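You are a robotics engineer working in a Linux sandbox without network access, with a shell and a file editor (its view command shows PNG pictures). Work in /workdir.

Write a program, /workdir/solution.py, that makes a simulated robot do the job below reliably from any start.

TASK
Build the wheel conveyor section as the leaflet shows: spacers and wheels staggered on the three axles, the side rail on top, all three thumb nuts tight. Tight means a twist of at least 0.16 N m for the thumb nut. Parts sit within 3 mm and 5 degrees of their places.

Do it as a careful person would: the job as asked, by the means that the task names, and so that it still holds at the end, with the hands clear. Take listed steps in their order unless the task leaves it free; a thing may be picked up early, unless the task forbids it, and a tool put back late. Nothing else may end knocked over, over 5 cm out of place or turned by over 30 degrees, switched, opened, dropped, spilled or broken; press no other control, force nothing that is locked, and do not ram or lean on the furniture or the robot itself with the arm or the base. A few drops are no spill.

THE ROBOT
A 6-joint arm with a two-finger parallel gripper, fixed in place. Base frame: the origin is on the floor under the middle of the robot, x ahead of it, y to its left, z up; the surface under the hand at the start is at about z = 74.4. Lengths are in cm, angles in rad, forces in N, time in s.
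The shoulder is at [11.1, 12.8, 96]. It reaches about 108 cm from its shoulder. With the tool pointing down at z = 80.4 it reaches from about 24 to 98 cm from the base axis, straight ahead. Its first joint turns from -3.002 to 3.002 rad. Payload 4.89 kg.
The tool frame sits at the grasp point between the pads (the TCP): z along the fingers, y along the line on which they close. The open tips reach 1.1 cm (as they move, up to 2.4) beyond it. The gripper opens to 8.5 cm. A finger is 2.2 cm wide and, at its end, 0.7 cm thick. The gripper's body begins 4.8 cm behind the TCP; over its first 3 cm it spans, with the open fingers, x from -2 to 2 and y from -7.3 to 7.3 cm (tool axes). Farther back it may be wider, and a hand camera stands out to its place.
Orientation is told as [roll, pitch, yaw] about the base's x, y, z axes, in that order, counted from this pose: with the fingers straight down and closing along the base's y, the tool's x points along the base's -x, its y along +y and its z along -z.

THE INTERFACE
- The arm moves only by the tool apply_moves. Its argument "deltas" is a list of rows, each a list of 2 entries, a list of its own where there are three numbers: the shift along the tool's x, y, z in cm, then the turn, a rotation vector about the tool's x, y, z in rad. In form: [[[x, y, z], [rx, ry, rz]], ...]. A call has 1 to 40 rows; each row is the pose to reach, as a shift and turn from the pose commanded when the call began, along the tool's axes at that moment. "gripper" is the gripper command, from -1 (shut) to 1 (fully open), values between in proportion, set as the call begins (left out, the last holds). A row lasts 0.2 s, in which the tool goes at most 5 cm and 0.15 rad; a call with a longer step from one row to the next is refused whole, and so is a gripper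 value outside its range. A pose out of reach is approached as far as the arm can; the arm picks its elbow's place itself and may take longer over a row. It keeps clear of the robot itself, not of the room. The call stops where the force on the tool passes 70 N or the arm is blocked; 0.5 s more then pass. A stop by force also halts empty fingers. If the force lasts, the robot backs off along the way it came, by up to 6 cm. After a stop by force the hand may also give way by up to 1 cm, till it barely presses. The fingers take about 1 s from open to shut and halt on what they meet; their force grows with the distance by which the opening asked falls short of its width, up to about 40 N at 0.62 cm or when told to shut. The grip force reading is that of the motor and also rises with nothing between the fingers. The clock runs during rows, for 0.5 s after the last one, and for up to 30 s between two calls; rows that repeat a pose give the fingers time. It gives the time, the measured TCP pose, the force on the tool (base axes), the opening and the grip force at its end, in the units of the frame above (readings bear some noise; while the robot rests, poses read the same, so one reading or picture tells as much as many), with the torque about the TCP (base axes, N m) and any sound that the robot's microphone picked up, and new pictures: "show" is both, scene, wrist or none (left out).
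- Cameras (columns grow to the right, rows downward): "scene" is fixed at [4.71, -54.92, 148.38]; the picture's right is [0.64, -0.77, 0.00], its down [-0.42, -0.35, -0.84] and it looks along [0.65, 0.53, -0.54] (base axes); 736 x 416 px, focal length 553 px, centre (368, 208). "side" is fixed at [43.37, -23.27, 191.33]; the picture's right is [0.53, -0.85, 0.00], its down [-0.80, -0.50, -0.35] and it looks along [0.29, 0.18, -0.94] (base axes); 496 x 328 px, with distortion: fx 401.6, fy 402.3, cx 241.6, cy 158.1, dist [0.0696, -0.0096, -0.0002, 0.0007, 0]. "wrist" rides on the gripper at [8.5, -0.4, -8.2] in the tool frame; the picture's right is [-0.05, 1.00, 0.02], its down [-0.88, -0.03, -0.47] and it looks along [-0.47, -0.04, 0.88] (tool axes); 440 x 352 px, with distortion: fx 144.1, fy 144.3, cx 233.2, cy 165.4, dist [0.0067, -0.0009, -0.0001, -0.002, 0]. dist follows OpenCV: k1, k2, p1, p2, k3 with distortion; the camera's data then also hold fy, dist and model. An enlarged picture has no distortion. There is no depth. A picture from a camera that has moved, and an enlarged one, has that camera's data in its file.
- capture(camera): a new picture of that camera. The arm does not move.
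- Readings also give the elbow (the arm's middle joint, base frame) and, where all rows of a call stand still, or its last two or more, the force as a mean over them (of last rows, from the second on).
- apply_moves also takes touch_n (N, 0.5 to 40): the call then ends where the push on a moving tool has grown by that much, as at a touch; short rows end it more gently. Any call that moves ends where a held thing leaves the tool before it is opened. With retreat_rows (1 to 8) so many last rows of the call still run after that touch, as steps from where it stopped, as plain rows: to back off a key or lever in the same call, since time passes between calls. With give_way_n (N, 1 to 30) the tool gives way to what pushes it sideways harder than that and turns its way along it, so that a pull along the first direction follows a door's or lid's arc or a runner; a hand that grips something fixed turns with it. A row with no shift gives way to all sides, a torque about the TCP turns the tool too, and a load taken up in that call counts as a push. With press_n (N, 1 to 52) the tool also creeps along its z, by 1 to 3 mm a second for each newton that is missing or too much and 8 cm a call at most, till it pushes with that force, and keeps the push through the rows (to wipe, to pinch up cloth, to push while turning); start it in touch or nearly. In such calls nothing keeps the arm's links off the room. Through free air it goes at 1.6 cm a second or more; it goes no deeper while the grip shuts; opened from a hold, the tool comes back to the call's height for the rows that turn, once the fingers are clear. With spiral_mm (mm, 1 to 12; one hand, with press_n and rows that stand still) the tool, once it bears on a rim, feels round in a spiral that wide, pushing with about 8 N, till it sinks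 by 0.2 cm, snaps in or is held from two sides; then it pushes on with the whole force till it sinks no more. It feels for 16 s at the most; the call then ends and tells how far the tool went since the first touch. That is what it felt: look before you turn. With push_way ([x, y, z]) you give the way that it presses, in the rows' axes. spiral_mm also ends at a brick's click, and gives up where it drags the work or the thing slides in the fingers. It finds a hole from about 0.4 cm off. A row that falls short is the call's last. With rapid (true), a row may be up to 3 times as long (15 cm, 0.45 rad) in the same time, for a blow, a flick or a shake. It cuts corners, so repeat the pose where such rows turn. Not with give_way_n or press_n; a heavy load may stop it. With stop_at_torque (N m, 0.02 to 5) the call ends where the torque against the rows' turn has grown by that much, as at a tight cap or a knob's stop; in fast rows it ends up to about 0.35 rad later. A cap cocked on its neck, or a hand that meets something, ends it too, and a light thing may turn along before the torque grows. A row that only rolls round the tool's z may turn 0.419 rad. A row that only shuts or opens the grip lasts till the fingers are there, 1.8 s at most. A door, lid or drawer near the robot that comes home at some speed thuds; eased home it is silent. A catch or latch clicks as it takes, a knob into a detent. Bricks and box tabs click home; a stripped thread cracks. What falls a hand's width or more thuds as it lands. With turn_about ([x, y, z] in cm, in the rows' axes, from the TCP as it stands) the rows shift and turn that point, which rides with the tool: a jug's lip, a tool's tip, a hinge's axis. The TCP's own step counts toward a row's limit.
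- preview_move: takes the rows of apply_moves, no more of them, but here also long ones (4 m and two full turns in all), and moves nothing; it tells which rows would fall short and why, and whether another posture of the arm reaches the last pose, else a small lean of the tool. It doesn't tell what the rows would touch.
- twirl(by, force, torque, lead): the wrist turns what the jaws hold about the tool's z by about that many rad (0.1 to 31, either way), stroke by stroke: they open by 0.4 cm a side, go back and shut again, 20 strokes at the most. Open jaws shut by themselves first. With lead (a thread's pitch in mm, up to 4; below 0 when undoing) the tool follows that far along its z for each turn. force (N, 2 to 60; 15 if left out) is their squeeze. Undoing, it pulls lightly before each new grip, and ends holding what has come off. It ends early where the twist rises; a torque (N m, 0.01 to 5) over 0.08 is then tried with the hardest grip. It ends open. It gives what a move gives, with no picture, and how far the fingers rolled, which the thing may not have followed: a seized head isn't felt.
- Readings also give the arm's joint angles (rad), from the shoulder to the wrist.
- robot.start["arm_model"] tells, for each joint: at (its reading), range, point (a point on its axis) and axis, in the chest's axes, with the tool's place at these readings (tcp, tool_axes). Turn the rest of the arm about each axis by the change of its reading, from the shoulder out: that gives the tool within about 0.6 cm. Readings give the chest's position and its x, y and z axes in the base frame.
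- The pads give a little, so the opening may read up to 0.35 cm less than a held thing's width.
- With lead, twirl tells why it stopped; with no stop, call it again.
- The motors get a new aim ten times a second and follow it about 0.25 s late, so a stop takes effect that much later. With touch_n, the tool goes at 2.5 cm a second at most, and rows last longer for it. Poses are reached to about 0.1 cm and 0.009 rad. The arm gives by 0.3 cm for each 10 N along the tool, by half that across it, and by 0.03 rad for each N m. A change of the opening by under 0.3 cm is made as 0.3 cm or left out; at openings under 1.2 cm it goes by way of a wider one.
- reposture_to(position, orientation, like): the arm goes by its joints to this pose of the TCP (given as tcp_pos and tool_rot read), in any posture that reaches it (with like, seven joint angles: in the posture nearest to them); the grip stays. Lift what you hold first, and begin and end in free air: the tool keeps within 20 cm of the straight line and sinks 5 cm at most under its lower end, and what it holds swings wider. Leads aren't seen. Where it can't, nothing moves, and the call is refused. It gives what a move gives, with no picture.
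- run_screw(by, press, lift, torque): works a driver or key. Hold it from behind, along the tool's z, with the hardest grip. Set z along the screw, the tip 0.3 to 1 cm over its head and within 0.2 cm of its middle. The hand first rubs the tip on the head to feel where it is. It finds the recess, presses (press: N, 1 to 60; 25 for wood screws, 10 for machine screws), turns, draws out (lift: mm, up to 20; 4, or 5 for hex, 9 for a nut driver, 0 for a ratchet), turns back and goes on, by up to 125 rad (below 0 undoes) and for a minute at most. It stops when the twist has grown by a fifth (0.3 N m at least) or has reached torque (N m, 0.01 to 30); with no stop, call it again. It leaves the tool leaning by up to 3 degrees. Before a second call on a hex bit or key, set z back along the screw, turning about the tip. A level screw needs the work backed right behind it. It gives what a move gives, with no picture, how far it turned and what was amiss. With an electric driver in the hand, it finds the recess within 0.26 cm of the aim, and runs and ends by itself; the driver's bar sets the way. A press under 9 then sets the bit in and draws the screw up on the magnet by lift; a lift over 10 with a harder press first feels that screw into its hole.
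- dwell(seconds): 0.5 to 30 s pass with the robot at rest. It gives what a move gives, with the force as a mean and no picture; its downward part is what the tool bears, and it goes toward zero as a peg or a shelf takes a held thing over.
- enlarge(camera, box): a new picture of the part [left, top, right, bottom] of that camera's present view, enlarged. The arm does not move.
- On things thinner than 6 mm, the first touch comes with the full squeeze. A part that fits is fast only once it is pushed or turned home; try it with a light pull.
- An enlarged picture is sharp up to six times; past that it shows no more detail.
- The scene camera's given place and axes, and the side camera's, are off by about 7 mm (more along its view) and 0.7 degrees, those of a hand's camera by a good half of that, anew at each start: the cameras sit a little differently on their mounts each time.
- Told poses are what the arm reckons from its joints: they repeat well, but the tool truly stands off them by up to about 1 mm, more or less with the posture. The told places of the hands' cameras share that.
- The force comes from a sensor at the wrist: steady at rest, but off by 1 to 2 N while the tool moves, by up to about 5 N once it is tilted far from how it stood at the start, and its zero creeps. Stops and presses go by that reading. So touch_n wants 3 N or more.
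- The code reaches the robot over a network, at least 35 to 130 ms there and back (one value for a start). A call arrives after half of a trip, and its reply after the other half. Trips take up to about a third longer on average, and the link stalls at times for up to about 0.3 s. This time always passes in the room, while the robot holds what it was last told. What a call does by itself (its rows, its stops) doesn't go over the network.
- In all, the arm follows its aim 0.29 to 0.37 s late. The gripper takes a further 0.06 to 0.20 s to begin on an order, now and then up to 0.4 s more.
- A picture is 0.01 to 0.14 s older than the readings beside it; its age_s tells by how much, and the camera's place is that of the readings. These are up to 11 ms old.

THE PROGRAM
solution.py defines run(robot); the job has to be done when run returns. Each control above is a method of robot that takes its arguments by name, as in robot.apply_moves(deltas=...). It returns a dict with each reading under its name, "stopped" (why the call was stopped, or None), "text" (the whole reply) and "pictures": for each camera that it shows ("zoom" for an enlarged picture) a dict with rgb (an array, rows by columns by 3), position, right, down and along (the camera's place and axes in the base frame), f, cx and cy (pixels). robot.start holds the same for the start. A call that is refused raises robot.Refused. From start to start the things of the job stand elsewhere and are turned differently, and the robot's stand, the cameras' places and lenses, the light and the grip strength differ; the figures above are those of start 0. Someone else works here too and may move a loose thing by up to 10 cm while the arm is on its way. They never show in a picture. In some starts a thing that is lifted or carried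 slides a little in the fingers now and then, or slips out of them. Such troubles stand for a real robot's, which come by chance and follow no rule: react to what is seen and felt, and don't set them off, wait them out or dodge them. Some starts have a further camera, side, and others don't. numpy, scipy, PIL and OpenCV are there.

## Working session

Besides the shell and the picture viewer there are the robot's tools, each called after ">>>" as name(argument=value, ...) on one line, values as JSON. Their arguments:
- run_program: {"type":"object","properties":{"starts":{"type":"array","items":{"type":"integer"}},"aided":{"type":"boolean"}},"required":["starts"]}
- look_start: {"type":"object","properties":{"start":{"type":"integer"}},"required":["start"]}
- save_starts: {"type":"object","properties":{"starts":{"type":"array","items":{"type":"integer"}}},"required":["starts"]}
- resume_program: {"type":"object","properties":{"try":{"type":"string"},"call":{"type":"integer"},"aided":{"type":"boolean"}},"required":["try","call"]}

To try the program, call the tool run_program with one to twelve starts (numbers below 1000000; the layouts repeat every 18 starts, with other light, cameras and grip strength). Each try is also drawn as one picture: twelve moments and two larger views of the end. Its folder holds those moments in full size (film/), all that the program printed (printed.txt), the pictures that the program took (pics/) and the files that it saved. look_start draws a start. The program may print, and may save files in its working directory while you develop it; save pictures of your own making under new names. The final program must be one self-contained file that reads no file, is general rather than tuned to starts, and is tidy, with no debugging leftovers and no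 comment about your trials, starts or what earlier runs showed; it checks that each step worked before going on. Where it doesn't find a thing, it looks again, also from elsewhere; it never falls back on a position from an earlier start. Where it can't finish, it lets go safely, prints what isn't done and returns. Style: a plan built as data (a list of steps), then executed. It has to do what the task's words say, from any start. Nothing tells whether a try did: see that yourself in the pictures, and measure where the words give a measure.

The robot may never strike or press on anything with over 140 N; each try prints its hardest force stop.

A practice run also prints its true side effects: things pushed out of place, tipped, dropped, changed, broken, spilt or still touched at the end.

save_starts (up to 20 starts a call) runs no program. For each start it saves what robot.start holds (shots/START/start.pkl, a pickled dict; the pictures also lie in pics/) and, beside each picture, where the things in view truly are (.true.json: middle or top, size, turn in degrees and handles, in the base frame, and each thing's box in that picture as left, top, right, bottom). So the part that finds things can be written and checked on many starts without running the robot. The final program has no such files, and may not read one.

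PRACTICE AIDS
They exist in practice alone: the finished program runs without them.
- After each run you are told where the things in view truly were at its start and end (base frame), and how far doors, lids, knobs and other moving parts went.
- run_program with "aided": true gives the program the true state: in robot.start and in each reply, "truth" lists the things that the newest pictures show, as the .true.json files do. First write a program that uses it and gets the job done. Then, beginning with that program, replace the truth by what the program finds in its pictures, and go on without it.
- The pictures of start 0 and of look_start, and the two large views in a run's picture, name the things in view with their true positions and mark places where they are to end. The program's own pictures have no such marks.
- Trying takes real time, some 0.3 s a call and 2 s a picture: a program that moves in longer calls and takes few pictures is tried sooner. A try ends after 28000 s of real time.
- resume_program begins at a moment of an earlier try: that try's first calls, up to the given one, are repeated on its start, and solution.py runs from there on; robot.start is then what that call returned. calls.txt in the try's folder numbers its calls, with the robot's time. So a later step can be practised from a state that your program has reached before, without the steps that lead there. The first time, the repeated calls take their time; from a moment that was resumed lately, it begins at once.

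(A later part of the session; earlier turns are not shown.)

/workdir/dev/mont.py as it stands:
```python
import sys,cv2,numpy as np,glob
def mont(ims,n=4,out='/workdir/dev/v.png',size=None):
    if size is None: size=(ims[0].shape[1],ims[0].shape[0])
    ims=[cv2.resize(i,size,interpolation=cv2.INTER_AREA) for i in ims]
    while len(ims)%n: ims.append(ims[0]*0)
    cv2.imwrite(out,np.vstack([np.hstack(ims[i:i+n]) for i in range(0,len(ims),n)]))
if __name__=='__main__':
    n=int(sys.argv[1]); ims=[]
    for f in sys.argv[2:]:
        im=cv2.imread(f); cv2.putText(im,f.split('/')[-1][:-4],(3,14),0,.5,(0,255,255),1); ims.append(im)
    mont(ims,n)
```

```bash
cd /workdir && cat src/e_planner* src/f_scout*
```

```text
# ---------------------------------------------------------------- planning moves

Grasp = namedtuple("Grasp", "pos axes width opening way_out", defaults=[UP])

APPROACH = 7.0
CARRY_HEIGHT = 6.0
STEEPEST_LEAN = 0.97


def cheapest(options, surcharge):
    """The best of some (cost, option) pairs once a slowly computed surcharge is added."""
    chosen, least = None, np.inf
    for cost, option in sorted(options, key=lambda pair: pair[0]):
        if cost >= least:
            break
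        cost += surcharge(option)
        if cost < least:
            chosen, least = option, cost
    return chosen


def crowding(room):
    """The cost of having only this much room."""
    return np.inf if room < 0 else max(0.0, 1.5 - room)


class Planner:
    """Chooses poses and paths that the arm reaches and that keep clear of everything."""

    def __init__(self, arm, bench):
        self.arm, self.bench = arm, bench
        self.tried = []

    def room(self, pos, axes, width, held=None, without=()):
        """The room to spare around the arm and what it holds, up to 3 cm."""
        points, need = self.arm.skin(round(width, 1))
        if held:
            load = held.skin()
            points, need = np.vstack([points, load]), np.r_[need, np.full(len(load), 0.3)]
        links = self.arm.links(pos, axes)
        points, need = np.vstack([pos + points @ axes.T, links]), np.r_[need, np.full(len(links), LINK_RADIUS)]
        least = 3.0 if np.all(points[:, 2] - need > self.bench.table) else -1.0
        for solid in self.bench.obstacles(without):
            near = norm(points - solid.centre) - need < norm(solid.half) + least
            if near.any():
                least = min(least, (solid.distance(points[near]) - need[near]).min())
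        return least

    def above(self, pos, axes, held=None):
        """The lowest place over this one that is well clear for travel."""
        lowest = (self.arm.skin(round(self.arm.width, 1))[0] @ axes[2]).min()
        if held:
            lowest = min(lowest, held.out_of(np.zeros(3), axes).lowest)
        pos = self.arm.within_reach(at_height(pos, max(pos[2], self.bench.table + CARRY_HEIGHT - lowest)), axes)
        while self.room(pos, axes, self.arm.width, held) < 1.8 and pos[2] < self.bench.table + 45:
            pos = self.arm.within_reach(pos + 1.5 * UP, axes)
        return pos

    def route(self, goal, goal_axes, held=None):
        """A path to the pose that stays low where it can and climbs over what is in the way."""
        arm = self.arm
        start = arm.aim[0]
        (tilt, yaw), (end_tilt, end_yaw) = arm.attitude(*arm.aim), arm.attitude(goal, goal_axes)
        count = 2 + int(max(norm((goal - start)[:2]) / 2.5, abs(end_yaw - yaw) / 0.2, norm(end_tilt - tilt) / 0.15))
        nearest = min(45, *(norm((end - arm.shoulder)[:2]) for end in (start, goal)))
        poses = []
        for share in np.linspace(0, 1, count):
            axes = turn(tilt + share * (end_tilt - tilt)) @ tool_axes(yaw + share * (end_yaw - yaw))
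            out = at_height(start + share * (goal - start) - arm.shoulder, 0)
            pos = at_height(arm.shoulder + unit(out) * max(norm(out), nearest), min(start[2], goal[2]))
            poses.append((self.above(pos, axes, held), axes))
        apart = np.abs(np.subtract.outer(np.arange(count), np.arange(count)))
        heights = ([pos[2] for pos, _ in poses] - 3.5 * np.maximum(apart - 1, 0)).max(1)
        poses = [(arm.within_reach(at_height(pos, z), axes), axes) for (pos, axes), z in zip(poses, heights)]
        return poses + [(goal, goal_axes)]

    def grasp_at(self, part, axes, width, play, raised=0.0):
        """The grasp with the pads as far round the part as what it rests on allows."""
        free = min(part.centre[2] - part.lowest - 0.2, 0.7) - raised
        corner = FINGER_HALF_WIDTH * abs(axes[2, 0])
        beyond = min((free - corner) / -axes[2, 2], 1.0)
        return Grasp(part.centre - (finger_reach(width) - beyond) * axes[:, 2], axes, width, width + play)

    def closing_lines(self, part):
        """The directions along which the pads may close on the part, each with its width."""
        if part.kind == RAIL:
            lines = [(side * part.axes[:, k], 2 * part.half[k]) for k in (1, 2) for side in (1, -1)]
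        else:
            level = self.bench.axes[:, 0] if abs(part.axis[2]) > 0.99 else np.cross(part.axis, UP)
            level = unit(level - (level @ part.axis) * part.axis)
            lines = [(turn(k * np.pi / 12 * part.axis) @ level, 2 * part.half[0]) for k in range(24)]
            lines += [(side * part.axis, 2 * part.half[2]) for side in (1, -1)]
        return [(line, width) for line, width in lines if abs(line[2]) < 0.75]

    def room_along(self, places, axes, width, held=None, without=()):
        """The least room at these places of the tool."""
        room = np.inf
        for pos in places:
            room = min(room, self.room(self.arm.within_reach(pos, axes), axes, width, held, without))
            if room < 0:
                break
        return room

    def way_out(self, grasp, part):
        """The steepest direction in which the hand and the part get away, and the room on that way."""
        held = part.into(grasp.pos, grasp.axes)
        inside = [axle for axle in self.bench.axles if part.distance(at_height(axle.top, part.centre[2])) < 0]
        ways = [UP] + [unit(rise * UP + side * out) for rise in (1.7, 0.4) for out in self.bench.axes.T[1::-1]
                       for side in (1, -1) if not inside]
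        for way in ways:
            places = [grasp.pos + gone * UP + min(gone, APPROACH) * (way - UP) for gone in range(2, 17, 2)]
            room = self.room_along(places, grasp.axes, grasp.opening, held, [part] + inside)
            if room >= 0:
                break
        return way, room

    def grasp(self, part):
        """The best grasp on the part, if possible one in which it can be stood on an axle."""
        options = []
        for (line, width), lean in itertools.product(self.closing_lines(part), span(0.96, 0.16)):
            down = unit(line[2] * line - UP)
            axes = turn(lean * line) @ np.c_[np.cross(line, down), line, down]
            tilt = norm(swing(-UP, axes[:, 2]))
            tilt_after = slant(right_way_up(part, axes).into(part.centre, axes))
            strain = self.arm.strain(self.grasp_at(part, axes, width, 0).pos + UP, axes)
            if strain < 1 and tilt < STEEPEST_LEAN and tilt_after < np.pi / 2 + 0.85:
                turning = abs(wrap(heading(line) - np.pi / 2 - self.bench.facing))
                cost = 2 * tilt + (tilt_after if tilt_after < STEEPEST_LEAN else 5) + 0.8 * strain + 0.1 * turning
                options += [(cost - 0.6 * play + 2.5 * raised, self.grasp_at(part, axes, width, play, raised))
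                            for play in (1.6, 0.7) for raised in (0, 0.3)]

        def surcharge(grasp):
            room = self.room(grasp.pos, grasp.axes, grasp.opening, without=[part])
            if room < 0 or self.room(grasp.pos, grasp.axes, grasp.width, without=[part]) < 0:
                return np.inf
            way, room_on_way = self.way_out(grasp, part)
            sight = np.linspace(part.centre, grasp.pos + 4 * way + grasp.axes @ self.arm.lens.eye, 20)
            hidden = any(solid.distance(sight).min() < 0.3 for solid in self.bench.obstacles([part]))
            return crowding(min(room, room_on_way)) + 1 - way[2] + hidden + self.repeats(grasp.pos, grasp.axes)

        grasp = cheapest(options, surcharge)
        return grasp and grasp._replace(way_out=self.way_out(grasp, part)[0])

    def repeats(self, pos, axes):
        """The cost of trying again what has been tried."""
        return 0.7 * sum(norm(pos - old_pos) < 2 and np.trace(old_axes.T @ axes) > 2.85
                         for old_pos, old_axes in self.tried)

    def shove(self, part):
        """A pose for the shut fingers beside the part and the shift that pushes it into the open, or None."""
        bench = self.bench
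        body = part.skin()
        tips = np.vstack([box_skin(box, 3.0) for box in finger_boxes(0.0)[:2]])
        options = []
        for way in arc(1.0, 0.0, bench.facing + np.pi / 12, count=12)[0]:
            gaps = [min(solid.distance(body + gone * way + 0.3 * UP).min() for solid in bench.obstacles([part]))
                    for gone in range(1, 8)]
            if min(gaps) < 0:
                continue
            gain = min(bench.bed().distance(part.centre + 5 * way), 9) + min(gaps[-1], 3)
            behind = part.centre + way * (((body - part.centre) @ way).min() - 0.4)
            for yaw, lean, height in lattice(span(np.pi, np.pi / 6)[1:], span(0.9, 0.3), (0.4, 1.1)):
                axes = tool_axes(bench.facing + yaw, lean)
                ends = tips @ axes.T
                pos = behind - ends.mean(0) - way * ((ends - ends.mean(0)) @ way).max()
                pos = at_height(pos, part.lowest + height - ends[:, 2].min())
                if self.arm.strain(pos, axes) < 1 and self.arm.strain(pos + 5 * way, axes) < 1:
                    cost = abs(lean) + height - 0.5 * gain - abs(axes[:, 1] @ way) + self.repeats(pos, axes)
                    options.append((cost, (pos, axes, 5 * way)))

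        def surcharge(option):
            pos, axes, shift = option
            down = self.room_along([pos + rise * UP for rise in range(0, 17, 2)], axes, 0.0)
            along = (pos + share * shift for share in (0.3, 0.6, 1))
            return np.inf if down < 0 else crowding(self.room_along(along, axes, 0.0, without=[part]))

        return cheapest(options, surcharge)

    def resting_place(self, held):
        """The tool pose that sets the held part on a free spot, standing if it can, else lying."""
        bench = self.bench
        spots = bench.origin + lattice(span(44, 2), np.arange(-4, 23, 2), [0]) @ bench.axes.T
        from_arm = norm((spots - self.arm.shoulder)[:, :2])
        merit = np.minimum(bench.clearance(spots), 12) - 0.02 * norm(spots - self.arm.pos)
        spot = spots[np.argmax(merit - np.maximum(np.abs(from_arm - 60) - 15, 0))]
        options = []
        for yaw in span(2.6, 0.4):
            axes = tool_axes(bench.facing + yaw)
            axis = axes @ held.axis
            axes = turn(swing(axis, UP if slant(held) < STEEPEST_LEAN + 0.1 else unit(at_height(axis, 0)))) @ axes
            part = held.out_of(np.zeros(3), axes)
            pos = spot - at_height(part.centre, part.lowest)
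            if self.arm.strain(pos, axes) < 1:
                options.append((self.arm.strain(pos, axes) + 0.2 * abs(yaw), (pos, axes)))
        upright = (spot + 3 * UP, tool_axes(bench.facing))
        return cheapest(options, lambda pose: crowding(self.room(pose[0] + UP, pose[1], self.arm.width + 1))) or upright

    def delivery(self, held, axle):
        """The tool's axes in which the held part stands upright over the axle."""
        bench = self.bench
        options = []
        for yaw in np.arange(0, 2 * np.pi - 0.1, np.pi if held.kind == RAIL else np.pi / 6):
            axes = self.righted(held, tool_axes(bench.facing + yaw + (held.kind == RAIL) * np.pi / 2))
            pos = bench.axles[axle].top - axes @ held.bottom
            strain = self.arm.strain(pos + 3 * UP, axes)
            if strain < 1:
                options.append((strain + 0.5 * abs(wrap(yaw)), (pos - self.entry(held) * UP, axes)))
        width = 2 * held.half[1] + 1.0
        pose = cheapest(options, lambda pose: crowding(self.room(*pose, width, without=[bench.axles[axle]])))
        if pose is None:
            raise Mishap(f"the {held.kind} can't be brought onto the axle as it is held")
        return pose[1]

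    def righted(self, held, axes):
        """The tool's axes nearest to these in which the held part lies as it must on the axles."""
        axes = turn(swing(axes @ held.axis, UP)) @ axes
        if held.kind == RAIL:
            axes = turn(wrap(2 * (heading(self.bench.axes[:, 0]) - heading(axes @ held.axes[:, 0]))) / 2 * UP) @ axes
        return axes

    def entry(self, held):
        """How far the part must go over the axle's tip before it may be let go."""
        return (NUT_ENTRY if held.kind == NUT else THREAD_LENGTH + 0.6) * self.bench.scale

    def stroke(self, held, axes, axle):
        """How far the hand can take the part down the axle."""
        own = self.bench.axles[axle]
        width = round(2 * held.half[1] + 1.0, 1)
        skin = self.arm.skin(width)[0]
        body = skin[skin[:, 2] <= -PALM_DEPTH] @ axes.T
        depth = self.entry(held)
        while depth + 0.25 < (own.top - self.bench.place_of(held.kind, axle).bottom)[2]:
            pos = own.top - axes @ held.bottom - (depth + 0.2) * UP
            if own.distance(pos + body).min() < 0.55 or self.room(pos, axes, width, without=[own]) < 0.1:
                break
            depth += 0.2
        return depth


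def slant(held):
    """How far the tool has to lean for the held part to be upright."""
    return np.arccos(np.clip(-held.axis[2], -1, 1))


def right_way_up(part, axes):
    """The part, named so that its top is toward the hand, if either end may be up."""
    return part.flipped() if part.kind != NUT and part.axis @ axes[:, 2] > 0 else part


# ---------------------------------------------------------------- finding things

# Poses for calibrating the camera: left, front and height from the fixture, yaw, lean.
STATIONS = [(0, 0, 33, 0, 0), (0, -4, 26, 0, 0), (-6, -4, 24, 0, 0), (-3, 0, 24, -1.5, 0),
            (0, -2, 27, 0, -0.35), (3, 0, 24, 1.5, 0), (6, -4, 24, 0, 0), (0, 0, 24, 0, 0.35)]
# Poses for looking over the table: left and front from the fixture, and yaw.
LOOKOUTS = [(0, 10, 0), (-33, 8, 0), (33, 8, 0), (20, -8, 1.6), (0, -8, -1.6), (-20, -8, -1.6), (0, -8, 1.6),
            (-48, 18, 0), (-16, 24, 0), (16, 24, 0), (52, 18, 0), (48, -14, 0), (-44, -14, 0)]
LOOKOUT_HEIGHT = 37.0


class Scout:
    """Measures the workplace with the hand camera and keeps track of the parts."""

    def __init__(self, robot):
        self.robot = robot
        self.arm = Arm(robot)
        self.bench = Bench()
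        self.planner = Planner(self.arm, self.bench)
        self.held = None
        self.last_seen = None
        self.tip_views = []
        self.wanted = Counter(itertools.chain(*LAYERS, [RAIL], [NUT] * len(AXLE_NAMES)))

    def go(self, pos, axes):
        self.arm.glide(self.planner.route(self.arm.within_reach(pos, axes), axes, self.held), rest=1)

    def hover(self, pos, yaw, lean=0.0):
        axes = tool_axes(yaw, lean)
        self.go(self.planner.above(pos, axes), axes)

    def see(self, point, radius):
        return self.bench.interpret(self.arm.look(point, radius))

    def fixture_guesses(self):
        def plates(pictures):
            return agreed_plates([p for picture in pictures for p in blue_plates(View(picture), ROUGH_TABLE_Z + 0.8)])

        yield from plates(self.robot.start["pictures"].values())
        for bearing in (0, -0.6, -1.2, 0.6, 1.2, 1.8):
            self.hover(turn(bearing * UP) @ [62, 0, ROUGH_TABLE_Z + LOOKOUT_HEIGHT], bearing)
            yield from plates(self.robot.capture(camera="wrist")["pictures"].values())

    def find_fixture(self):
        bench = self.bench
        for middle, direction in self.fixture_guesses():
            bench.set_fixture(middle, direction)
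            self.hover(bench.point(0, -4, LOOKOUT_HEIGHT), bench.facing)
            view = self.arm.look(middle, 24)
            plates = agreed_plates(blue_plates(view, middle[2]))
            if plates:
                bench.set_fixture(*plates[0])
                bench.learn_tints(view)
                bench.assume_axles(1.08)
                return
        raise Mishap("the fixture is not in sight")

    def touch_table(self):
        """Feels the table's height on the freest spot in front of the fixture."""
        arm, bench = self.arm, self.bench
        self.hover(bench.point(0, 8, LOOKOUT_HEIGHT), bench.facing)
        view = self.see(bench.point(0, 16, 0), 26)
        spots = bench.origin + lattice(span(24, 1), np.arange(12, 23), [0]) @ bench.axes.T
        around = lattice(span(6, 0.4), span(6, 0.4), [0])
        bare = sample(view.masks["table"], view.project(spots[:, None] + around), outside=-1)
        spot = spots[np.argmax(bare @ np.exp(-norm(around) / 2) - 0.01 * norm(spots - bench.origin))]
        arm.grip(0.0)
        self.go(spot + 8 * UP, tool_axes(bench.facing))
        for depth, step, back in ((9.0, 0.3, 0.8), (1.6, 0.06, 8.0)):
            if not arm.move(arm.aim[0] - depth * UP, step=step, touch_n=3):
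                raise Mishap("the fingers didn't meet the table")
            level = arm.pos[2] - finger_reach(0.0)
            arm.move(arm.aim[0] + back * UP)
        arm.grip(FULL_OPENING)
        bench.origin[2] = level
        bench.assume_axles(1.08)

    def sight_wheel(self, view, top):
        """The wheel near this point as a camera that is not yet calibrated shows it."""
        sizes = [Solid(WHEEL, top - 0.8 * s * UP, np.eye(3), s) for s in np.arange(0.86, 1.2, 0.04)]
        shifts = lattice(span(2.4, 0.16), span(2.4, 0.16), [0])
        return fit(scan(sizes, [view], shifts, blur=0.12)[0], [view], (0.3, 0.3, 0), growth=0.05)

    def near_wheels(self):
        """The tops of the wheels around the fixture, the nearest first."""
        bench, tops = self.bench, []
        for left, front, yaw in LOOKOUTS:
            self.hover(bench.point(left, front, LOOKOUT_HEIGHT), bench.facing + yaw)
            wide = self.see(at_height(self.arm.pos, bench.table), 36)
            for contour in outer_contours(wide.masks["warm"] > 0):
                shape = wide.on_level(contour[:, 0], bench.table + 1.6)
                top = shape.mean(0)
                if 3.8 < np.ptp(shape, axis=0).max() < 8 and all(norm(top - other) > 4 for other in tops):
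                    wheel = self.sight_wheel(self.arm.look(top, 4), top)
                    tops += [wheel.top] if wheel.quality > 0.65 else []
            if len(tops) >= 4:
                return sorted(tops, key=lambda top: norm(top - bench.origin))
        raise Mishap("too few wheels are in sight")

    def calibrate(self):
        """Finds how the camera truly sits on the hand, from wheels seen from many poses."""
        arm, bench = self.arm, self.bench
        tops = np.array(self.near_wheels()[:4])
        sightings, self.tip_views = [], []
        for left, front, height, yaw, lean in STATIONS:
            self.hover(bench.point(left, front, height), bench.facing + yaw, lean)
            self.tip_views.append([arm.look(axle.top - 2 * UP, 3) for axle in bench.axles])
            for index, top in enumerate(tops):
                if arm.faces(top):
                    view = self.see(top, 4)
                    wheel = self.sight_wheel(view, top)
                    if wheel.quality > 0.65 and view.shows(wheel.corners()).mean() > 0.7:
                        sightings.append((view, index, view.project(wheel.top), wheel.scale / view.depth(wheel.top)))

        def misses(x):
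            rows = []
            for view, index, pixel, size in sightings:
                view.correct(x[:6])
                top = at_height(x[7 + 2 * index:], bench.table + 1.6 * x[6])
                rows.append([*np.cross(view.ray(pixel), top - view.eye), 2 * (size * view.depth(top) - x[6])])
            return np.array(rows).reshape(-1, 4)

        x = guess = np.r_[np.zeros(6), 1.0, tops[:, :2].ravel()]
        spread = np.r_[[0.8] * 3, [0.01] * 3, 0.1, [3] * 8]
        for loss in ("soft_l1", "cauchy"):
            x = least_squares(lambda x: np.r_[misses(x).ravel() / 0.03, (x - guess) / spread], x, loss=loss).x
        if (norm(misses(x)) < 0.1).sum() < 12:
            raise Mishap("the views of the wheels don't agree")
        arm.recalibrate(x[:6])
        bench.scale = x[6]

    def measure_axles(self):
        """Fits the axles' tips to the pictures taken while calibrating."""
        arm, bench = self.arm, self.bench
        self.find_fixture()
        bench.assume_axles(bench.scale)
        axles = []
        for axle, views in zip(bench.axles, zip(*self.tip_views)):
            for view in views:
                view.correct(arm.correction)
            axle = scan([axle], views, lattice(span(1.4, 0.08), span(1.4, 0.08), [0]), blur=0.08)[0]
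            axle = scan([axle], views, lattice(span(0.12, 0.03), span(0.12, 0.03), span(0.4, 0.05)), blur=0.03)[0]
            axles.append(fit(axle, views, (0.1, 0.1, 0.1), reaches=(0.05, 0.04, 0.04)))
        right, middle, left = (axle.top for axle in axles)
        scale = norm(left - right) / (2 * AXLE_PITCH)
        if norm((left + right) / 2 - middle) > 0.15 or abs(scale - bench.scale) > 0.02:
            raise Mishap("the axles' tips don't lie as they must")
        bench.scale, bench.axles = scale, axles
        bench.set_fixture(middle, heading(left - right))

    def find_leaflet(self):
        arm, bench = self.arm, self.bench
        for left, front, lean in ((0, 4, -0.55), (-10, 0, -0.7), (10, 8, -0.4)):
            self.hover(bench.point(left, front, LOOKOUT_HEIGHT), bench.facing, lean)
            if bench.find_leaflet(arm.look(bench.point(0, -25, 0), 34)):
                return

    def missing(self):
        """The parts that are still wanted but not known to lie anywhere."""
        return self.wanted - Counter(part.kind for part in self.bench.loose if part.quality > SURE)

    def examine(self, view):
        """Notes the parts in a view, with a closer look at those that are unclear."""
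        for part in self.bench.revise(view):
            if part in self.bench.loose and part.quality < 0.8:
                self.bench.forget(part)
                self.bench.revise(self.see(part.centre, norm(part.half) + 3))

    def look_around(self, pos, yaw):
        self.hover(pos, yaw)
        for view in self.arm.tiles():
            self.examine(self.bench.interpret(view))
            if not self.missing():
                return
        if RAIL in self.missing():
            self.examine(self.see(at_height(self.arm.pos, self.bench.table), 34))

    def circle(self, middle, radius):
        """Views of a place from four sides."""
        views = []
        for yaw in self.bench.facing + np.array([-2.2, -0.7, 0.7, 2.2]):
            self.hover(at_height(middle + 8 * tool_axes(yaw)[:, 0], self.bench.table + 25), yaw)
            views.append(self.arm.look(middle, radius))
            views[-1].hide([part.moved(growth=0.1).corners() for part in self.bench.loose if part.quality > SURE])
        return [self.bench.interpret(view) for view in views]

    def likeliest_place(self, kind, views, middle, radius):
        """The free point near the middle where the views show this part's colour, if any."""
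        bench = self.bench
        ground = at_height(middle, bench.table) + lattice(span(radius, 0.3), span(radius, 0.3), [0])
        points = ground + np.arange(0.7, min(middle[2] - bench.table + radius, 19), 0.3)[:, None, None] * UP
        votes = sum(colour_votes(views, COLOUR[kind], points, k * HALF_SIZE[kind][1]) for k in (0.8, 1.6)) / 2
        points, votes = points[votes > 0.1], votes[votes > 0.1]
        free = bench.clearance(points) > 0.4
        return points[free][votes[free].argmax()] if free.any() else None

    def study(self, kind, place):
        """Finds the pose of a part that doesn't rest flat on the table."""
        bench = self.bench
        views = self.circle(place, norm(np.array(HALF_SIZE[kind])) + 2.5)
        if kind == RAIL:
            guesses = [Solid(kind, place, turn(yaw * UP) @ turn([0, pitch, 0]) @ turn([roll, 0, 0]), bench.scale)
                       for yaw, pitch, roll in lattice(np.arange(0, np.pi, 0.05), span(0.08, 0.08), [0])]
        else:
            place = self.likeliest_place(kind, views, place, 3)
            if place is None:
                return
            axes = directions(140)[:140 if kind == NUT else 70]
            guesses = [Solid(kind, place, turn(swing(UP, axis)), bench.scale) for axis in axes]
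        guesses = scan(guesses, views, lattice(*[span(1.0, 0.33)] * 3), blur=0.2, by_colour=True)
        part = best(fit(guess, views, [0.5] * 3, [0.3] * 3, reaches=(0.4, 0.25, 0.12, 0.06, 0.06)) for guess in guesses[:10])
        L('   study', place, part)  #D
        if part.quality > 0.5:
            part.quality = max(part.quality, 0.8)
            bench.note(part)

    def search_near(self, middle, radius):
        """Looks for missing parts that may lie on the fixture or on one another."""
        views = self.circle(at_height(middle, self.bench.table + 5), radius)
        for kind in self.missing():
            place = self.likeliest_place(kind, views, at_height(middle, self.bench.table + 5), radius)
            L('   search_near', kind, place)  #D
            if place is not None:
                self.study(kind, place)

    def glance(self, place):
        self.hover(at_height(place, self.bench.table + 28), self.bench.facing)
        self.examine(self.see(at_height(place, self.bench.table), 24 if RAIL in self.missing() else 15))

    def searches(self):
        """Ways to look for what is missing, the likeliest first."""
        bench = self.bench
        lookouts = [(bench.point(left, front, LOOKOUT_HEIGHT), bench.facing + yaw) for left, front, yaw in LOOKOUTS]
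        bench.strays = []
        if self.last_seen is not None:
            lookouts.sort(key=lambda lookout: norm(lookout[0] - self.last_seen))
            yield from [(self.glance, self.last_seen), (self.search_near, self.last_seen, 14)]
        yield from [(self.look_around, *lookout) for lookout in lookouts]
        yield from [(self.search_near, bench.point(left, 0, 0), 14) for left in (-10, 10)]
        for place in itertools.islice(bench.stray_places(self.missing()), 3):
            yield from [(self.glance, place), (self.search_near, place, 7)]

    def take_stock(self):
        """Looks from place after place until every part still wanted is accounted for."""
        for search, *arguments in self.searches():
            if not self.missing():
                return
            self.arm.grip(FULL_OPENING)
            search(*arguments)
```

```bash
cd /workdir && cat src/g_fitter* src/h_plan*
```

```text
# ---------------------------------------------------------------- assembling

class HoleSearch:
    """Narrows down where a part goes in from the places at which it has caught."""

    def __init__(self, middle, frame, play):
        xs, ys = span(6, 0.25), span(4, 0.25)
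        grid = lattice(xs, ys, [0]).reshape(len(xs), len(ys), 3)
        self.places, self.play = middle + play * grid @ frame.T, play
        self.odds = 1 / (3 + norm(grid * [1, 1.5, 0]) ** 3)

    def next_after(self, miss):
        self.odds *= 1 - 0.97 * np.exp(-(norm((self.places - miss)[..., :2]) / self.play) ** 6)
        return self.places.reshape(-1, 3)[cv2.GaussianBlur(self.odds, (0, 0), 1.5).argmax()]


def between_pads(part):
    """A part given in the tool frame, centred and squared as the closing pads leave it."""
    along = part.axes[:, 0] if part.kind == RAIL else part.axis
    squared = unit(along * ([0, 1, 0] if abs(along[1]) > 0.7 else [1, 0, 1]))
    return part.moved(part.centre * [0, -1, 0], swing(along, squared))


class Fitter(Scout):
    """Takes the parts and puts them on the axles."""

    def choose(self, kind):
        """The part of this kind that lies nearest to the fixture and can be taken, with its grasp."""
        bed = self.bench.bed()
        parts = [part for part in self.bench.loose if part.kind == kind and part.quality > SURE]
        parts.sort(key=lambda part: bed.distance(at_height(part.centre, bed.centre[2])))
        for part in parts:
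            grasp = self.planner.grasp(part)
            if grasp:
                return part, grasp
        if any(self.push_out(part) for part in parts):
            raise Mishap(f"the {kind} had to be pushed into the open first")
        self.bench.loose = [part for part in self.bench.loose if part not in parts]
        raise Unavailable(f"no {kind} lies where it can be taken")

    def push_out(self, part):
        """Pushes a part with the shut fingers to where there is room round it. Returns whether it could."""
        shove = self.planner.shove(part)
        if shove is None:
            return False
        pos, axes, shift = shove
        self.planner.tried.append((pos, axes))
        self.arm.grip(0.0)
        self.go(pos + 3 * UP, axes)
        self.bench.forget(part)
        self.last_seen = part.centre + shift
        if not self.arm.move(pos, step=0.3, touch_n=5):
            self.arm.move(pos + shift, step=0.2, touch_n=6)
        return True

    def refit(self, part, margin):
        """A new view of a loose part, and the part as that view shows it."""
        view = self.see(part.centre, norm(part.half) + margin)
        view.hide([other.corners() for other in self.bench.loose if other is not part])
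        shifts = lattice(span(0.6, 0.1), span(0.6, 0.1), [0])
        guesses = [part] + scan([part], [view], shifts, blur=0.08)
        return view, best(fit(guess, [view], (0.3, 0.3, 0), (0, 0, 0.1)) for guess in guesses)

    def take(self, part, grasp):
        """Grips and lifts the part, looking at it twice more on the way."""
        arm, bench = self.arm, self.bench
        self.last_seen = part.centre
        self.planner.tried.append((grasp.pos, grasp.axes))
        arm.grip(grasp.opening)
        self.go(grasp.pos + APPROACH * grasp.way_out, grasp.axes)
        view, seen = self.refit(part, 4)
        bench.forget(part)
        bench.revise(view)
        if seen.quality < 0.5:
            raise Mishap(f"the {part.kind} is no longer where it was")
        bench.note(seen)
        squaring = turn(turn_vector(seen.axes @ part.axes.T) * (part.kind == RAIL or abs(part.axis[2]) < 0.9))
        grasp = grasp._replace(pos=seen.centre + squaring @ (grasp.pos - part.centre), axes=squaring @ grasp.axes)
        if self.planner.room(grasp.pos + 0.05 * UP, grasp.axes, grasp.opening, without=[seen]) < -0.1:
            raise Mishap(f"something is in the way of the {part.kind}")
        bench.forget(seen)
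        try:
            self.close_on(seen, grasp, view)
        finally:
            away = grasp.way_out * (2.5 if grasp.way_out is UP else APPROACH)
            caught = arm.move(arm.within_reach(arm.aim[0] + away, grasp.axes), step=0.5, touch_n=15)
        if caught:
            self.let_go()
            raise Mishap(f"the {part.kind} is caught")

    def close_on(self, part, grasp, first_view):
        arm = self.arm
        if arm.move(grasp.pos, grasp.axes, step=0.5, touch_n=7):
            raise Mishap(f"the fingers met something over the {part.kind}")
        view, last = self.refit(part, 0.8)
        if last.quality > SURE and norm(last.centre - part.centre) > 0.2:
            part = last
        elif last.quality > SURE:
            part = fit(last, [first_view, view], [0.1] * 3, (0, 0, 0.05), growth=0.01, reaches=(0.12, 0.06, 0.06))
        arm.grip(0.0)
        L('   closed', arm.width, grasp.width, grasp.way_out)  #D
        if abs(arm.width - grasp.width) > 0.45:
            arm.grip(grasp.opening)
            raise Mishap(f"the fingers didn't close on the {part.kind}")
        self.held = between_pads(right_way_up(part, arm.axes).into(*arm.pose))

    def check_grip(self):
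        """Measures how the part sits in the fingers now."""
        arm = self.arm
        if arm.width < 2 * self.held.half[1] - 0.5:
            raise Mishap(f"the {self.held.kind} has left the fingers")
        part = self.held.out_of(*arm.pose)
        view = arm.look(part.centre + (part.kind == RAIL) * 6 * arm.axes[:, 0], min(norm(part.half) + 1.2, 7))
        spin, reaches = (0, 0.05, 0.03 if part.kind == RAIL else 0), (0.1, 0.05, 0.05)
        plumb = np.c_[np.cross(arm.axes[:, 1], UP), arm.axes[:, 1], UP]
        slides = np.vstack([np.arange(-0.2, 1.2, 0.04)[:, None] * way for way in (-UP, arm.axes[:, 2])])
        sunk = fit(scan([part], [view], slides)[0], [view], (0, 0.1, 0.2), spin, frame=plumb, reaches=reaches)
        tilts = [part.moved(spin=angle * arm.axes[:, 1]) for angle in span(0.3, 0.06)]
        slid = scan(tilts, [view], lattice(span(1.0, 0.08), [0], np.arange(-1.2, 0.5, 0.2)) @ plumb.T, blur=0.06)[0]
        slid = fit(slid, [view], (0.3, 0.1, 0.3), spin, frame=plumb, reaches=reaches)
        L('   grip q %.2f %.2f' % (sunk.quality, slid.quality), (sunk.centre - part.centre) @ arm.axes, (slid.centre - part.centre) @ arm.axes)  #D
        part = slid if slid.quality > sunk.quality + 0.15 else sunk
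        if part.quality < 0.4:
            raise Mishap(f"the {part.kind} doesn't sit square in the fingers")
        self.held = part.into(*arm.pose)

    def middle_of_play(self, frame):
        """Nudges the held part against the axle inside it on four sides. Returns the tool place midway."""
        arm = self.arm
        start, middle = arm.aim[0], arm.pos
        for way in frame.T[:2]:
            ends = []
            for side in (1, -1):
                if not arm.move(start + 0.7 * side * way, step=0.06, touch_n=3):
                    raise Mishap(f"the {self.held.kind} went down beside the axle")
                ends.append(arm.pos)
            L('   play', (ends[0] - ends[1]) @ frame, (np.mean(ends, 0) - middle) @ way, arm.force)  #D
            middle = middle + way * ((np.mean(ends, 0) - middle) @ way)
            start = start + way * ((middle - start) @ way)
            arm.move(start)
        return middle

    def feel_down(self, over, depth):
        """Lowers the held part from the tool place `over`, past the axle's tip and the shoulder under its thread."""
        arm = self.arm
        axes = arm.aim[1]
        frame = turn((heading(axes[:, 1]) - np.pi / 2) * UP)
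        at_tip, at_shoulder, first = HoleSearch(over, frame, 0.07 if self.held.kind == NUT else 0.1), None, over
        for _ in range(35):
            if not arm.move(over - depth * UP, step=0.25, touch_n=5) or (over - arm.pos)[2] > depth - 0.1:
                if norm(over - first) > 0.35 and not at_shoulder:
                    self.middle_of_play(frame)
                return over
            miss = arm.pos
            inside = (over - miss)[2] > 0.7 * THREAD_LENGTH
            lifted = at_height(over, 0.3 + (miss[2] if inside else max(miss[2], over[2])))
            if inside and not at_shoulder:
                arm.move(lifted)
                at_shoulder = HoleSearch(self.middle_of_play(frame), frame, 0.025)
                over = at_height(arm.aim[0], over[2])
            else:
                over = over + at_height((at_shoulder if inside else at_tip).next_after(miss) - miss, 0)
                arm.follow([(lifted, axes)] * 2 + [(at_height(over, lifted[2]), axes)])
        raise Mishap(f"the {self.held.kind} didn't go onto the axle")

    def thread(self, axle):
        """Takes the held part down the axle as far as the hand can go."""
        arm, planner = self.arm, self.planner
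        tip = self.bench.axles[axle].top
        axes = planner.delivery(self.held, axle)
        self.go(tip - axes @ self.held.bottom + 2 * UP, axes)
        self.check_grip()
        axes = planner.righted(self.held, axes)
        over = tip - axes @ self.held.bottom
        arm.trim(over + 0.6 * UP, axes)
        over = self.feel_down(over, planner.entry(self.held))
        if self.held.kind != NUT:
            arm.move(over - planner.stroke(self.held, axes, axle) * UP, step=0.5, touch_n=10)

    def let_go(self):
        self.held, self.last_seen, width = None, self.arm.pos, self.arm.width
        self.arm.grip(width + 1.1)

    def set_aside(self):
        """Puts the held part down on the table, so that it can be taken afresh."""
        pos, axes = self.planner.resting_place(self.held)
        self.go(pos + 3 * UP, axes)
        self.arm.move(pos - UP, step=0.2, touch_n=4)
        self.let_go()

    def on_axle(self, kind, axle):
        """The part that is on this axle over those already mounted, or None."""
        arm, bench = self.arm, self.bench
        seat = bench.place_of(kind, axle)
        tip = bench.axles[axle].top
        arm.move(arm.within_reach(at_height(arm.aim[0], max(arm.aim[0][2], tip[2] + 6)), arm.aim[1]), step=2.0)
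        for yaw in bench.facing + np.array([0, 0.6, -0.6]):
            self.hover(tip + tool_axes(yaw) @ [3, 0, -6], yaw)
            for rise in (1.2 if kind == NUT else 0.2, (tip - seat.bottom)[2] + 0.2):
                view = arm.look(seat.centre + rise / 2 * UP, min(rise / 3 + norm(seat.half) + 0.7, 10))
                view.hide([other.corners() for other in bench.mounted])
                guess = scan([seat], [view], lattice([0], [0], np.arange(-0.2, rise, 0.05)))[0]
                part = fit(guess, [view], (0.05, 0.05, 0.1), reaches=(0.1, 0.06, 0.06))
                if part.quality > (0.5 if rise < 0.5 else SURE):
                    return part
        return None

    def mount(self, kind, axle):
        """Puts a part on the axle and checks that it is there."""
        arm, bench = self.arm, self.bench
        seat = bench.place_of(kind, axle)
        self.take(*self.choose(kind))
        if slant(self.held) > STEEPEST_LEAN + 0.1:
            raise Mishap(f"the {kind} has to be put down and taken another way")
        try:
            self.thread(axle)
        except Mishap:
            if arm.width > 0.5 or norm((arm.pos - seat.centre)[:2]) > 3:
                raise
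        self.let_go()
        part = self.on_axle(kind, axle)
        if part is None:
            raise Mishap(f"the {kind} is not on the axle")
        if kind == NUT:
            bench.nuts[axle] = part
        elif norm(part.centre - seat.centre) < 0.5:
            bench.add_mounted(kind, axle)
        else:
            bench.note(part)
            raise Mishap(f"the {kind} hangs on the axle")
        self.wanted[kind] -= 1

    def twist_home(self):
        """Turns the nut between the fingers till the wrist reads the full twist. Returns whether it did."""
        arm = self.arm
        opening, slack = arm.width, arm.moment[2]
        arm.grip(0.0)
        for _ in range(50):
            pos, axes = arm.aim
            arm.move(pos, axes @ turn([0, 0, 0.02]), step=1.0, rest=1)
            twist = arm.moment[2] - slack
            L('   twist %.2f' % twist)  #D
            if twist >= NUT_TORQUE or arm.strain(*arm.aim) > 0.9:
                break
        arm.grip(opening)
        return twist >= NUT_TORQUE

    def tighten(self, axle):
        """Runs the nut down till it is tight and is seen to sit on the rail."""
        arm, bench = self.arm, self.bench
        if axle not in bench.nuts:
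            self.mount(NUT, axle)
        seat = bench.place_of(NUT, axle)
        for _ in range(7):
            nut = seat.moved((bench.nuts[axle].centre - seat.centre) * UP)
            grasp = self.planner.grasp_at(nut, tool_axes(bench.facing), 2 * nut.half[0], 1.0, raised=0.3)
            arm.grip(grasp.opening)
            self.go(grasp.pos + 4 * UP, grasp.axes)
            arm.move(grasp.pos, step=0.5, touch_n=7)
            tight = arm.twirl(by=31, force=20, torque=0.25, lead=THREAD_LEAD_MM) and self.twist_home()
            nut = self.on_axle(NUT, axle)
            if nut is None:
                del bench.nuts[axle]
                self.wanted[NUT] += 1
                raise Mishap("the thumb nut has left the axle")
            bench.nuts[axle] = nut
            if tight and norm(nut.centre - seat.centre) < 0.3:
                return
        raise Mishap("the thumb nut doesn't run down")

    def inspect(self):
        """Checks from the side that every part still sits in its place."""
        arm, bench = self.arm, self.bench
        unseen = [part for part in bench.mounted if part.kind != RAIL]
        for left, height, lean in ((0, 17, 0.0), (-6, 20, 0.3), (6, 14, 0.2)):
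            self.hover(bench.point(left, 9, height - 5), bench.facing, -0.4 - lean)
            for axle in bench.axles:
                stack = [part for part in unseen if norm((part.centre - axle.centre)[:2]) < 1]
                if stack:
                    view = arm.look(axle.centre, 7)
                    seen = [fit(part, [view], (0.05, 0.05, 0.1), reaches=(0.15, 0.08, 0.06)) for part in stack]
                    L('   inspect', [(part.kind[:5], round(part.quality, 2)) for part in seen])  #D

    def free_hand(self):
        """Puts down what is still held and brings the hand up into free air."""
        if self.held and self.arm.width > 0.5:
            self.set_aside()
        elif self.held:
            self.let_go()
        self.arm.move(self.planner.above(*self.arm.aim))

    def recover(self):
        self.free_hand()
        if self.last_seen is not None:
            self.take_stock()

    def withdraw(self):
        self.free_hand()
        self.hover(self.bench.point(0, 20, LOOKOUT_HEIGHT), self.bench.facing)
# ---------------------------------------------------------------- the plan

Step = namedtuple("Step", "goal action arguments", defaults=[()])
ATTEMPTS = 12
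FRUITLESS_SEARCHES = 3


def build_plan():
    plan = [Step("find the fixture", Fitter.find_fixture),
            Step("feel the table's height", Fitter.touch_table),
            Step("find the leaflet", Fitter.find_leaflet),
            Step("calibrate the hand camera", Fitter.calibrate),
            Step("measure the axles", Fitter.measure_axles),
            Step("find the parts", Fitter.take_stock)]
    for level, layer in enumerate(LAYERS, 1):
        plan += [Step(f"put a {kind} on the {AXLE_NAMES[axle]} axle (layer {level})", Fitter.mount, (kind, axle))
                 for axle, kind in enumerate(layer)]
    plan.append(Step("put the side rail on top", Fitter.mount, (RAIL, 1)))
    for axle, name in enumerate(AXLE_NAMES):
        plan.append(Step(f"set a thumb nut on the {name} axle", Fitter.mount, (NUT, axle)))
        plan.append(Step(f"tighten the {name} thumb nut", Fitter.tighten, (axle,)))
    return plan + [Step("check the whole section", Fitter.inspect), Step("take the hand clear", Fitter.withdraw)]


def carry_out(step, fitter):
    """Tries a step until it has worked. Returns whether it did."""
    fruitless = 0
    for attempt in range(ATTEMPTS):
        try:
            if attempt:
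                fitter.recover()
            step.action(fitter, *step.arguments)
            return True
        except (Mishap, fitter.robot.Refused) as mishap:
            print(f"{step.goal}: {mishap}")
            fruitless += isinstance(mishap, Unavailable)
        if fruitless == FRUITLESS_SEARCHES:
            break
    return False


def run(robot):
    fitter = Fitter(robot)
    plan = build_plan()
    for done, step in enumerate(plan):
        if not carry_out(step, fitter):
            carry_out(plan[-1], fitter)
            print("Not done:", "; ".join(left.goal for left in plan[done:-1]))
            return
    print("The conveyor section is built and its thumb nuts are tight.")
```

```bash
cd /workdir && cat dev/log.py dev/x_drop.py dev/rp.py dev/resume.py dev/ed.py; ls runs; du -sh runs; df -h /workdir | tail -1; nproc
```

```text
# ---- dev hook: logging
import pickle, time, traceback, builtins
np.set_printoptions(precision=2, suppress=True, linewidth=250, legacy='1.25')
_MAXPIC = 600; _out = open('log.txt', 'w'); _rec = []; _t = [0.0]; _npic = [0]; _F = [None]
def L(*a): builtins.print('[%d p%d t%.0f]' % (len(_rec), _npic[0], _t[0]), *a, file=_out, flush=True)
def print(*a):
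    L('PRINT', *a)
    if a[0][0] in 'NT': builtins.print(' '.join(a)[:70])
Solid.__repr__ = lambda s: '<%s %s ax%s s%.3f q%.2f>' % (s.kind, s.centre, s.axis, s.scale, s.quality)
_snaps = {}
def _freeze(x):
    if isinstance(x, Solid): return dict(_solid=1, kind=x.kind, centre=x.centre, axes=x.axes, scale=x.scale, quality=x.quality)
    if isinstance(x, list): return [_freeze(y) for y in x]
    if isinstance(x, dict): return {k: _freeze(y) for k, y in x.items()}
    return x.copy() if isinstance(x, np.ndarray) else x
class _Rob:
    def __init__(s, r): s._r = r; s.start = r.start; s.Refused = r.Refused
    def __getattr__(s, n):
        def call(**kw):
            r = getattr(s._r, n)(**kw)
            q = dict(r); q['pictures'] = {k: {a: b for a, b in p.items() if a != 'rgb'} for k, p in r.get('pictures', {}).items()}
            _npic[0] += bool(q['pictures']); _rec.append((n, kw, q)); _t[0] = r.get('time_s', _t[0])
            if q['pictures'] and _F[0]: f = _F[0]; _snaps[len(_rec)] = _freeze(dict(bench=f.bench.__dict__, correction=f.arm.correction, held=f.held, wanted=dict(f.wanted)))
            if _npic[0] > _MAXPIC: raise RuntimeError('too many pictures')
            if n == 'twirl': L('   twirl', r['tcp_pos'], r['tool_rot'], r['width'], r['text'].split('\n')[-3:])
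            elif r.get('stopped'): L('   stop', r['stopped'][:50], r['tcp_pos'], r['ft_force'], r['width'])
            if 'heard' in r['text']: L('   ', [l for l in r['text'].split('\n') if 'heard' in l])
            return r
        return call
def _wrap(cls, name, show):
    f = getattr(cls, name)
    def g(s, *a, **k):
        n = len(_rec); r = f(s, *a, **k); L(' ', name, show(s, a, r, len(_rec) - n)); return r
    setattr(cls, name, g)
def _att(s, ax):
    t, y = s.arm.attitude(s.bench.origin, ax); return 'yaw %.2f tilt %.2f' % (y - s.bench.facing, norm(t))
_wrap(Scout, 'find_fixture', lambda s, a, r, n: (s.bench.origin, round(s.bench.facing, 3), s.bench.tints))
_wrap(Scout, 'touch_table', lambda s, a, r, n: s.bench.table)
_wrap(Scout, 'calibrate', lambda s, a, r, n: (s.arm.correction * [1, 1, 1, 1e3, 1e3, 1e3], s.bench.scale))
_wrap(Scout, 'measure_axles', lambda s, a, r, n: ([(x.top, round(x.quality, 2)) for x in s.bench.axles], s.bench.scale, [round((x.top[2] - s.bench.table) / s.bench.scale, 2) for x in s.bench.axles]))
_wrap(Scout, 'find_leaflet', lambda s, a, r, n: (n, [((l.centre - l.axes[:, 1] * l.half[1] - s.bench.origin) @ s.bench.axes, l.scale) for l in s.bench.leaflet]))
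_wrap(Scout, 'look_around', lambda s, a, r, n: (dict(s.missing()), len(s.bench.loose), [p for p in s.bench.loose if p.quality < .8 or p.axis[2] < .9]))
_wrap(Fitter, 'choose', lambda s, a, r, n: (r[0], _att(s, r[1].axes), round(r[1].opening, 1)))
_wrap(Fitter, 'refit', lambda s, a, r, n: r[1])
_wrap(Scout, 'glance', lambda s, a, r, n: (dict(s.missing()), [p for p in s.bench.loose if p.quality < .8 or p.axis[2] < .9]))
_wrap(Fitter, 'take', lambda s, a, r, n: (s.held, s.arm.width))
_wrap(Fitter, 'check_grip', lambda s, a, r, n: (s.held, s.arm.width, _att(s, s.arm.axes)))
def _fd(s, a, r, n):
    b = s.held.out_of(*s.arm.pose).bottom; t = min((x.top for x in s.bench.axles), key=lambda t: norm(t - b))
    return n, r - a[0], b - t, s.arm.force
_wrap(Fitter, 'feel_down', _fd)
_wrap(Fitter, 'on_axle', lambda s, a, r, n: (n, r and (r.centre - s.bench.place_of(*a).centre, round(r.quality, 2))))
_wrap(Planner, 'stroke', lambda s, a, r, n: r)
_co = carry_out
def carry_out(step, fitter):
    _F[0] = fitter; L('STEP', step.goal); return _co(step, fitter)
_run = run
def run(robot):
    t = time.time()
    try: _run(_Rob(robot))
    except Exception as e: L(traceback.format_exc()); builtins.print('EXCEPTION', repr(e))
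    finally:
        L('END real %.0f cpu %.0f' % (time.time() - t, time.process_time()))
        if type(robot).__name__ != 'Replay': pickle.dump((robot.start, _rec, _snaps), open('rec.pkl', 'wb'))
# ---- dev hook: drops parts on their way
_rng = [None]; _drops = [None]; _carry = [0]
_thread = Fitter.thread
def _thread2(s, axle):
    if _rng[0] is None:
        _rng[0] = np.random.default_rng(int(abs(s.bench.origin[0]) * 1000))
        _drops[0] = set(_rng[0].choice(15, 3, replace=False)) | set(15 + _rng[0].choice(4, 2, replace=False))
    k = len(s.bench.mounted) + len(s.bench.nuts)
    if k in _drops[0]:
        _drops[0].discard(k)
        axes = s.planner.delivery(s.held, axle)
        path = s.planner.route(s.arm.within_reach(s.bench.axles[axle].top - axes @ s.held.bottom + 2 * UP, axes), axes, s.held)
        back = _rng[0].uniform(2, 14)
        path = [p for p in path if norm((p[0] - path[-1][0])[:2]) > back] or path[:1]
        s.arm.glide(path)
        L('DROP', s.held.kind, (s.arm.pos - s.bench.origin) @ s.bench.axes)
        s.arm.grip(s.arm.width + 1.0); s.arm.grip(0.0)
        raise Mishap('injected drop')
    return _thread(s, axle)
Fitter.thread = _thread2
"""Offline access to a recorded try: Run(folder).view(call), .state(call)"""
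import sys,os,pickle,glob,time
sys.path.insert(0,'/workdir/dev')
exec(compile('\n'.join(open('/workdir/src/'+f).read() for f in sorted(os.listdir('/workdir/src')) if f.endswith('.py')),'src','exec'))
from mont import mont
np.set_printoptions(precision=2, suppress=True, linewidth=250, legacy='1.25')
Solid.__repr__ = lambda s: '<%s %s ax%s s%.3f q%.2f>' % (s.kind, s.centre, s.axis, s.scale, s.quality)
def thaw(x):
    if isinstance(x,dict) and '_solid' in x:
        s=Solid(x['kind'],x['centre'],x['axes'],x['scale']); s.quality=x['quality']; return s
    if isinstance(x,list): return [thaw(y) for y in x]
    if isinstance(x,dict): return {k:thaw(y) for k,y in x.items()}
    return x
class Run:
    def __init__(s,name):
        s.dir=glob.glob('/workdir/runs/'+name)[0]
        d=pickle.load(open(s.dir+'/rec.pkl','rb')); s.start,s.rec=d[:2]; s.snaps=d[2] if len(d)>2 else {}
        files=sorted([f for f in glob.glob(s.dir+'/pics/*.png') if not os.path.basename(f).startswith('000')],key=lambda f:int(os.path.basename(f).split('_')[0]))
        s.calls=[i+1 for i,r in enumerate(s.rec) if r[2]['pictures']]
        s.file=dict(zip(s.calls,files))
    def pic(s,n):
        p=dict(list(s.rec[n-1][2]['pictures'].values())[0]); p['rgb']=cv2.imread(s.file[n])[...,::-1]; return p
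    def capture(s,camera): return {'pictures':{'wrist':s.pic(1)}}
    def state(s,n):
        f=Fitter(s)
        for r in s.rec[:n][::-1]:
            if 'tcp_pos' in r[2]: f.arm.read(r[2]); f.arm.aim=f.arm.pose; break
        k=[k for k in s.snaps if k<=n]
        if k:
            d=thaw(s.snaps[max(k)]); f.bench.__dict__.update(d['bench']); f.arm.recalibrate(d['correction']); f.held=d['held']; f.wanted=Counter(d['wanted'])
        return f
    def view(s,n,f=None):
        g=s.state(n); f=f or g
        v=View(s.pic(n),f.arm.correction); v.hide(g.arm.outline()); v.n=n; return v
def draw(v,solids=(),text='',gain=1.0):
    im=np.ascontiguousarray(np.clip(v.image*gain,0,255).astype(np.uint8)[...,::-1]); im=cv2.resize(im,None,fx=2,fy=2)
    for so in solids:
        P=so.edges(v.eye)[0]
        for p,ok in zip(v.project(P),v.shows(P)): cv2.circle(im,tuple(np.round(np.clip(p*2+.5,-9e3,9e3)).astype(int).tolist()),2,(0,255,0) if ok else (0,0,255),-1)
    cv2.putText(im,'%s %s'%(getattr(v,'n',''),text),(5,30),0,1,(0,255,255),2); return im
def maskim(v,names=('dark','table','grey')): return np.dstack([(v.masks[k]*127+127).astype(np.uint8) for k in names])
# ---- dev hook: state from a recorded try
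def _thaw(x):
    if isinstance(x,dict) and '_solid' in x:
        s=Solid(x['kind'],x['centre'],x['axes'],x['scale']); s.quality=x['quality']; return s
    if isinstance(x,list): return [_thaw(y) for y in x]
    if isinstance(x,dict): return {k:_thaw(y) for k,y in x.items()}
    return x
def resumed(robot, folder, call):
    start, rec, snaps = pickle.load(open('/workdir/runs/%s/rec.pkl' % folder, 'rb'))
    robot.start = dict(start, **robot.start)
    f = Fitter(robot); d = _thaw(snaps[max(k for k in snaps if k <= call)])
    f.bench.__dict__.update(d['bench']); f.arm.recalibrate(d['correction']); f.wanted = Counter(d['wanted']); _F[0] = f
    return f
def ed(name,*pairs):
    import glob
    p=glob.glob('/workdir/src/'+name+'*')[0] if '/' not in name else name
    s=open(p).read()
    for a,b in zip(pairs[::2],pairs[1::2]):
        if isinstance(a,tuple):
            i=s.index(a[0]); j=s.index(a[1],i+1) if a[1] else len(s); s=s[:i]+b+s[j:]
        else:
            assert s.count(a)==1,(s.count(a),a); s=s.replace(a,b)
    open(p,'w').write(s)
012_start18
016_start20
016_start22
016_start26
016_start28
016_start29
016_start30
016_start31
016_start32
016_start33
016_start34
016_start35
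019_start36
019_start37
019_start38
019_start39
019_start40
019_start41
019_start42
019_start43
019_start44
019_start46
019_start47
019_start48
1.3G	runs
/dev/vda        252G  3.2G   79G   4% /
2
```

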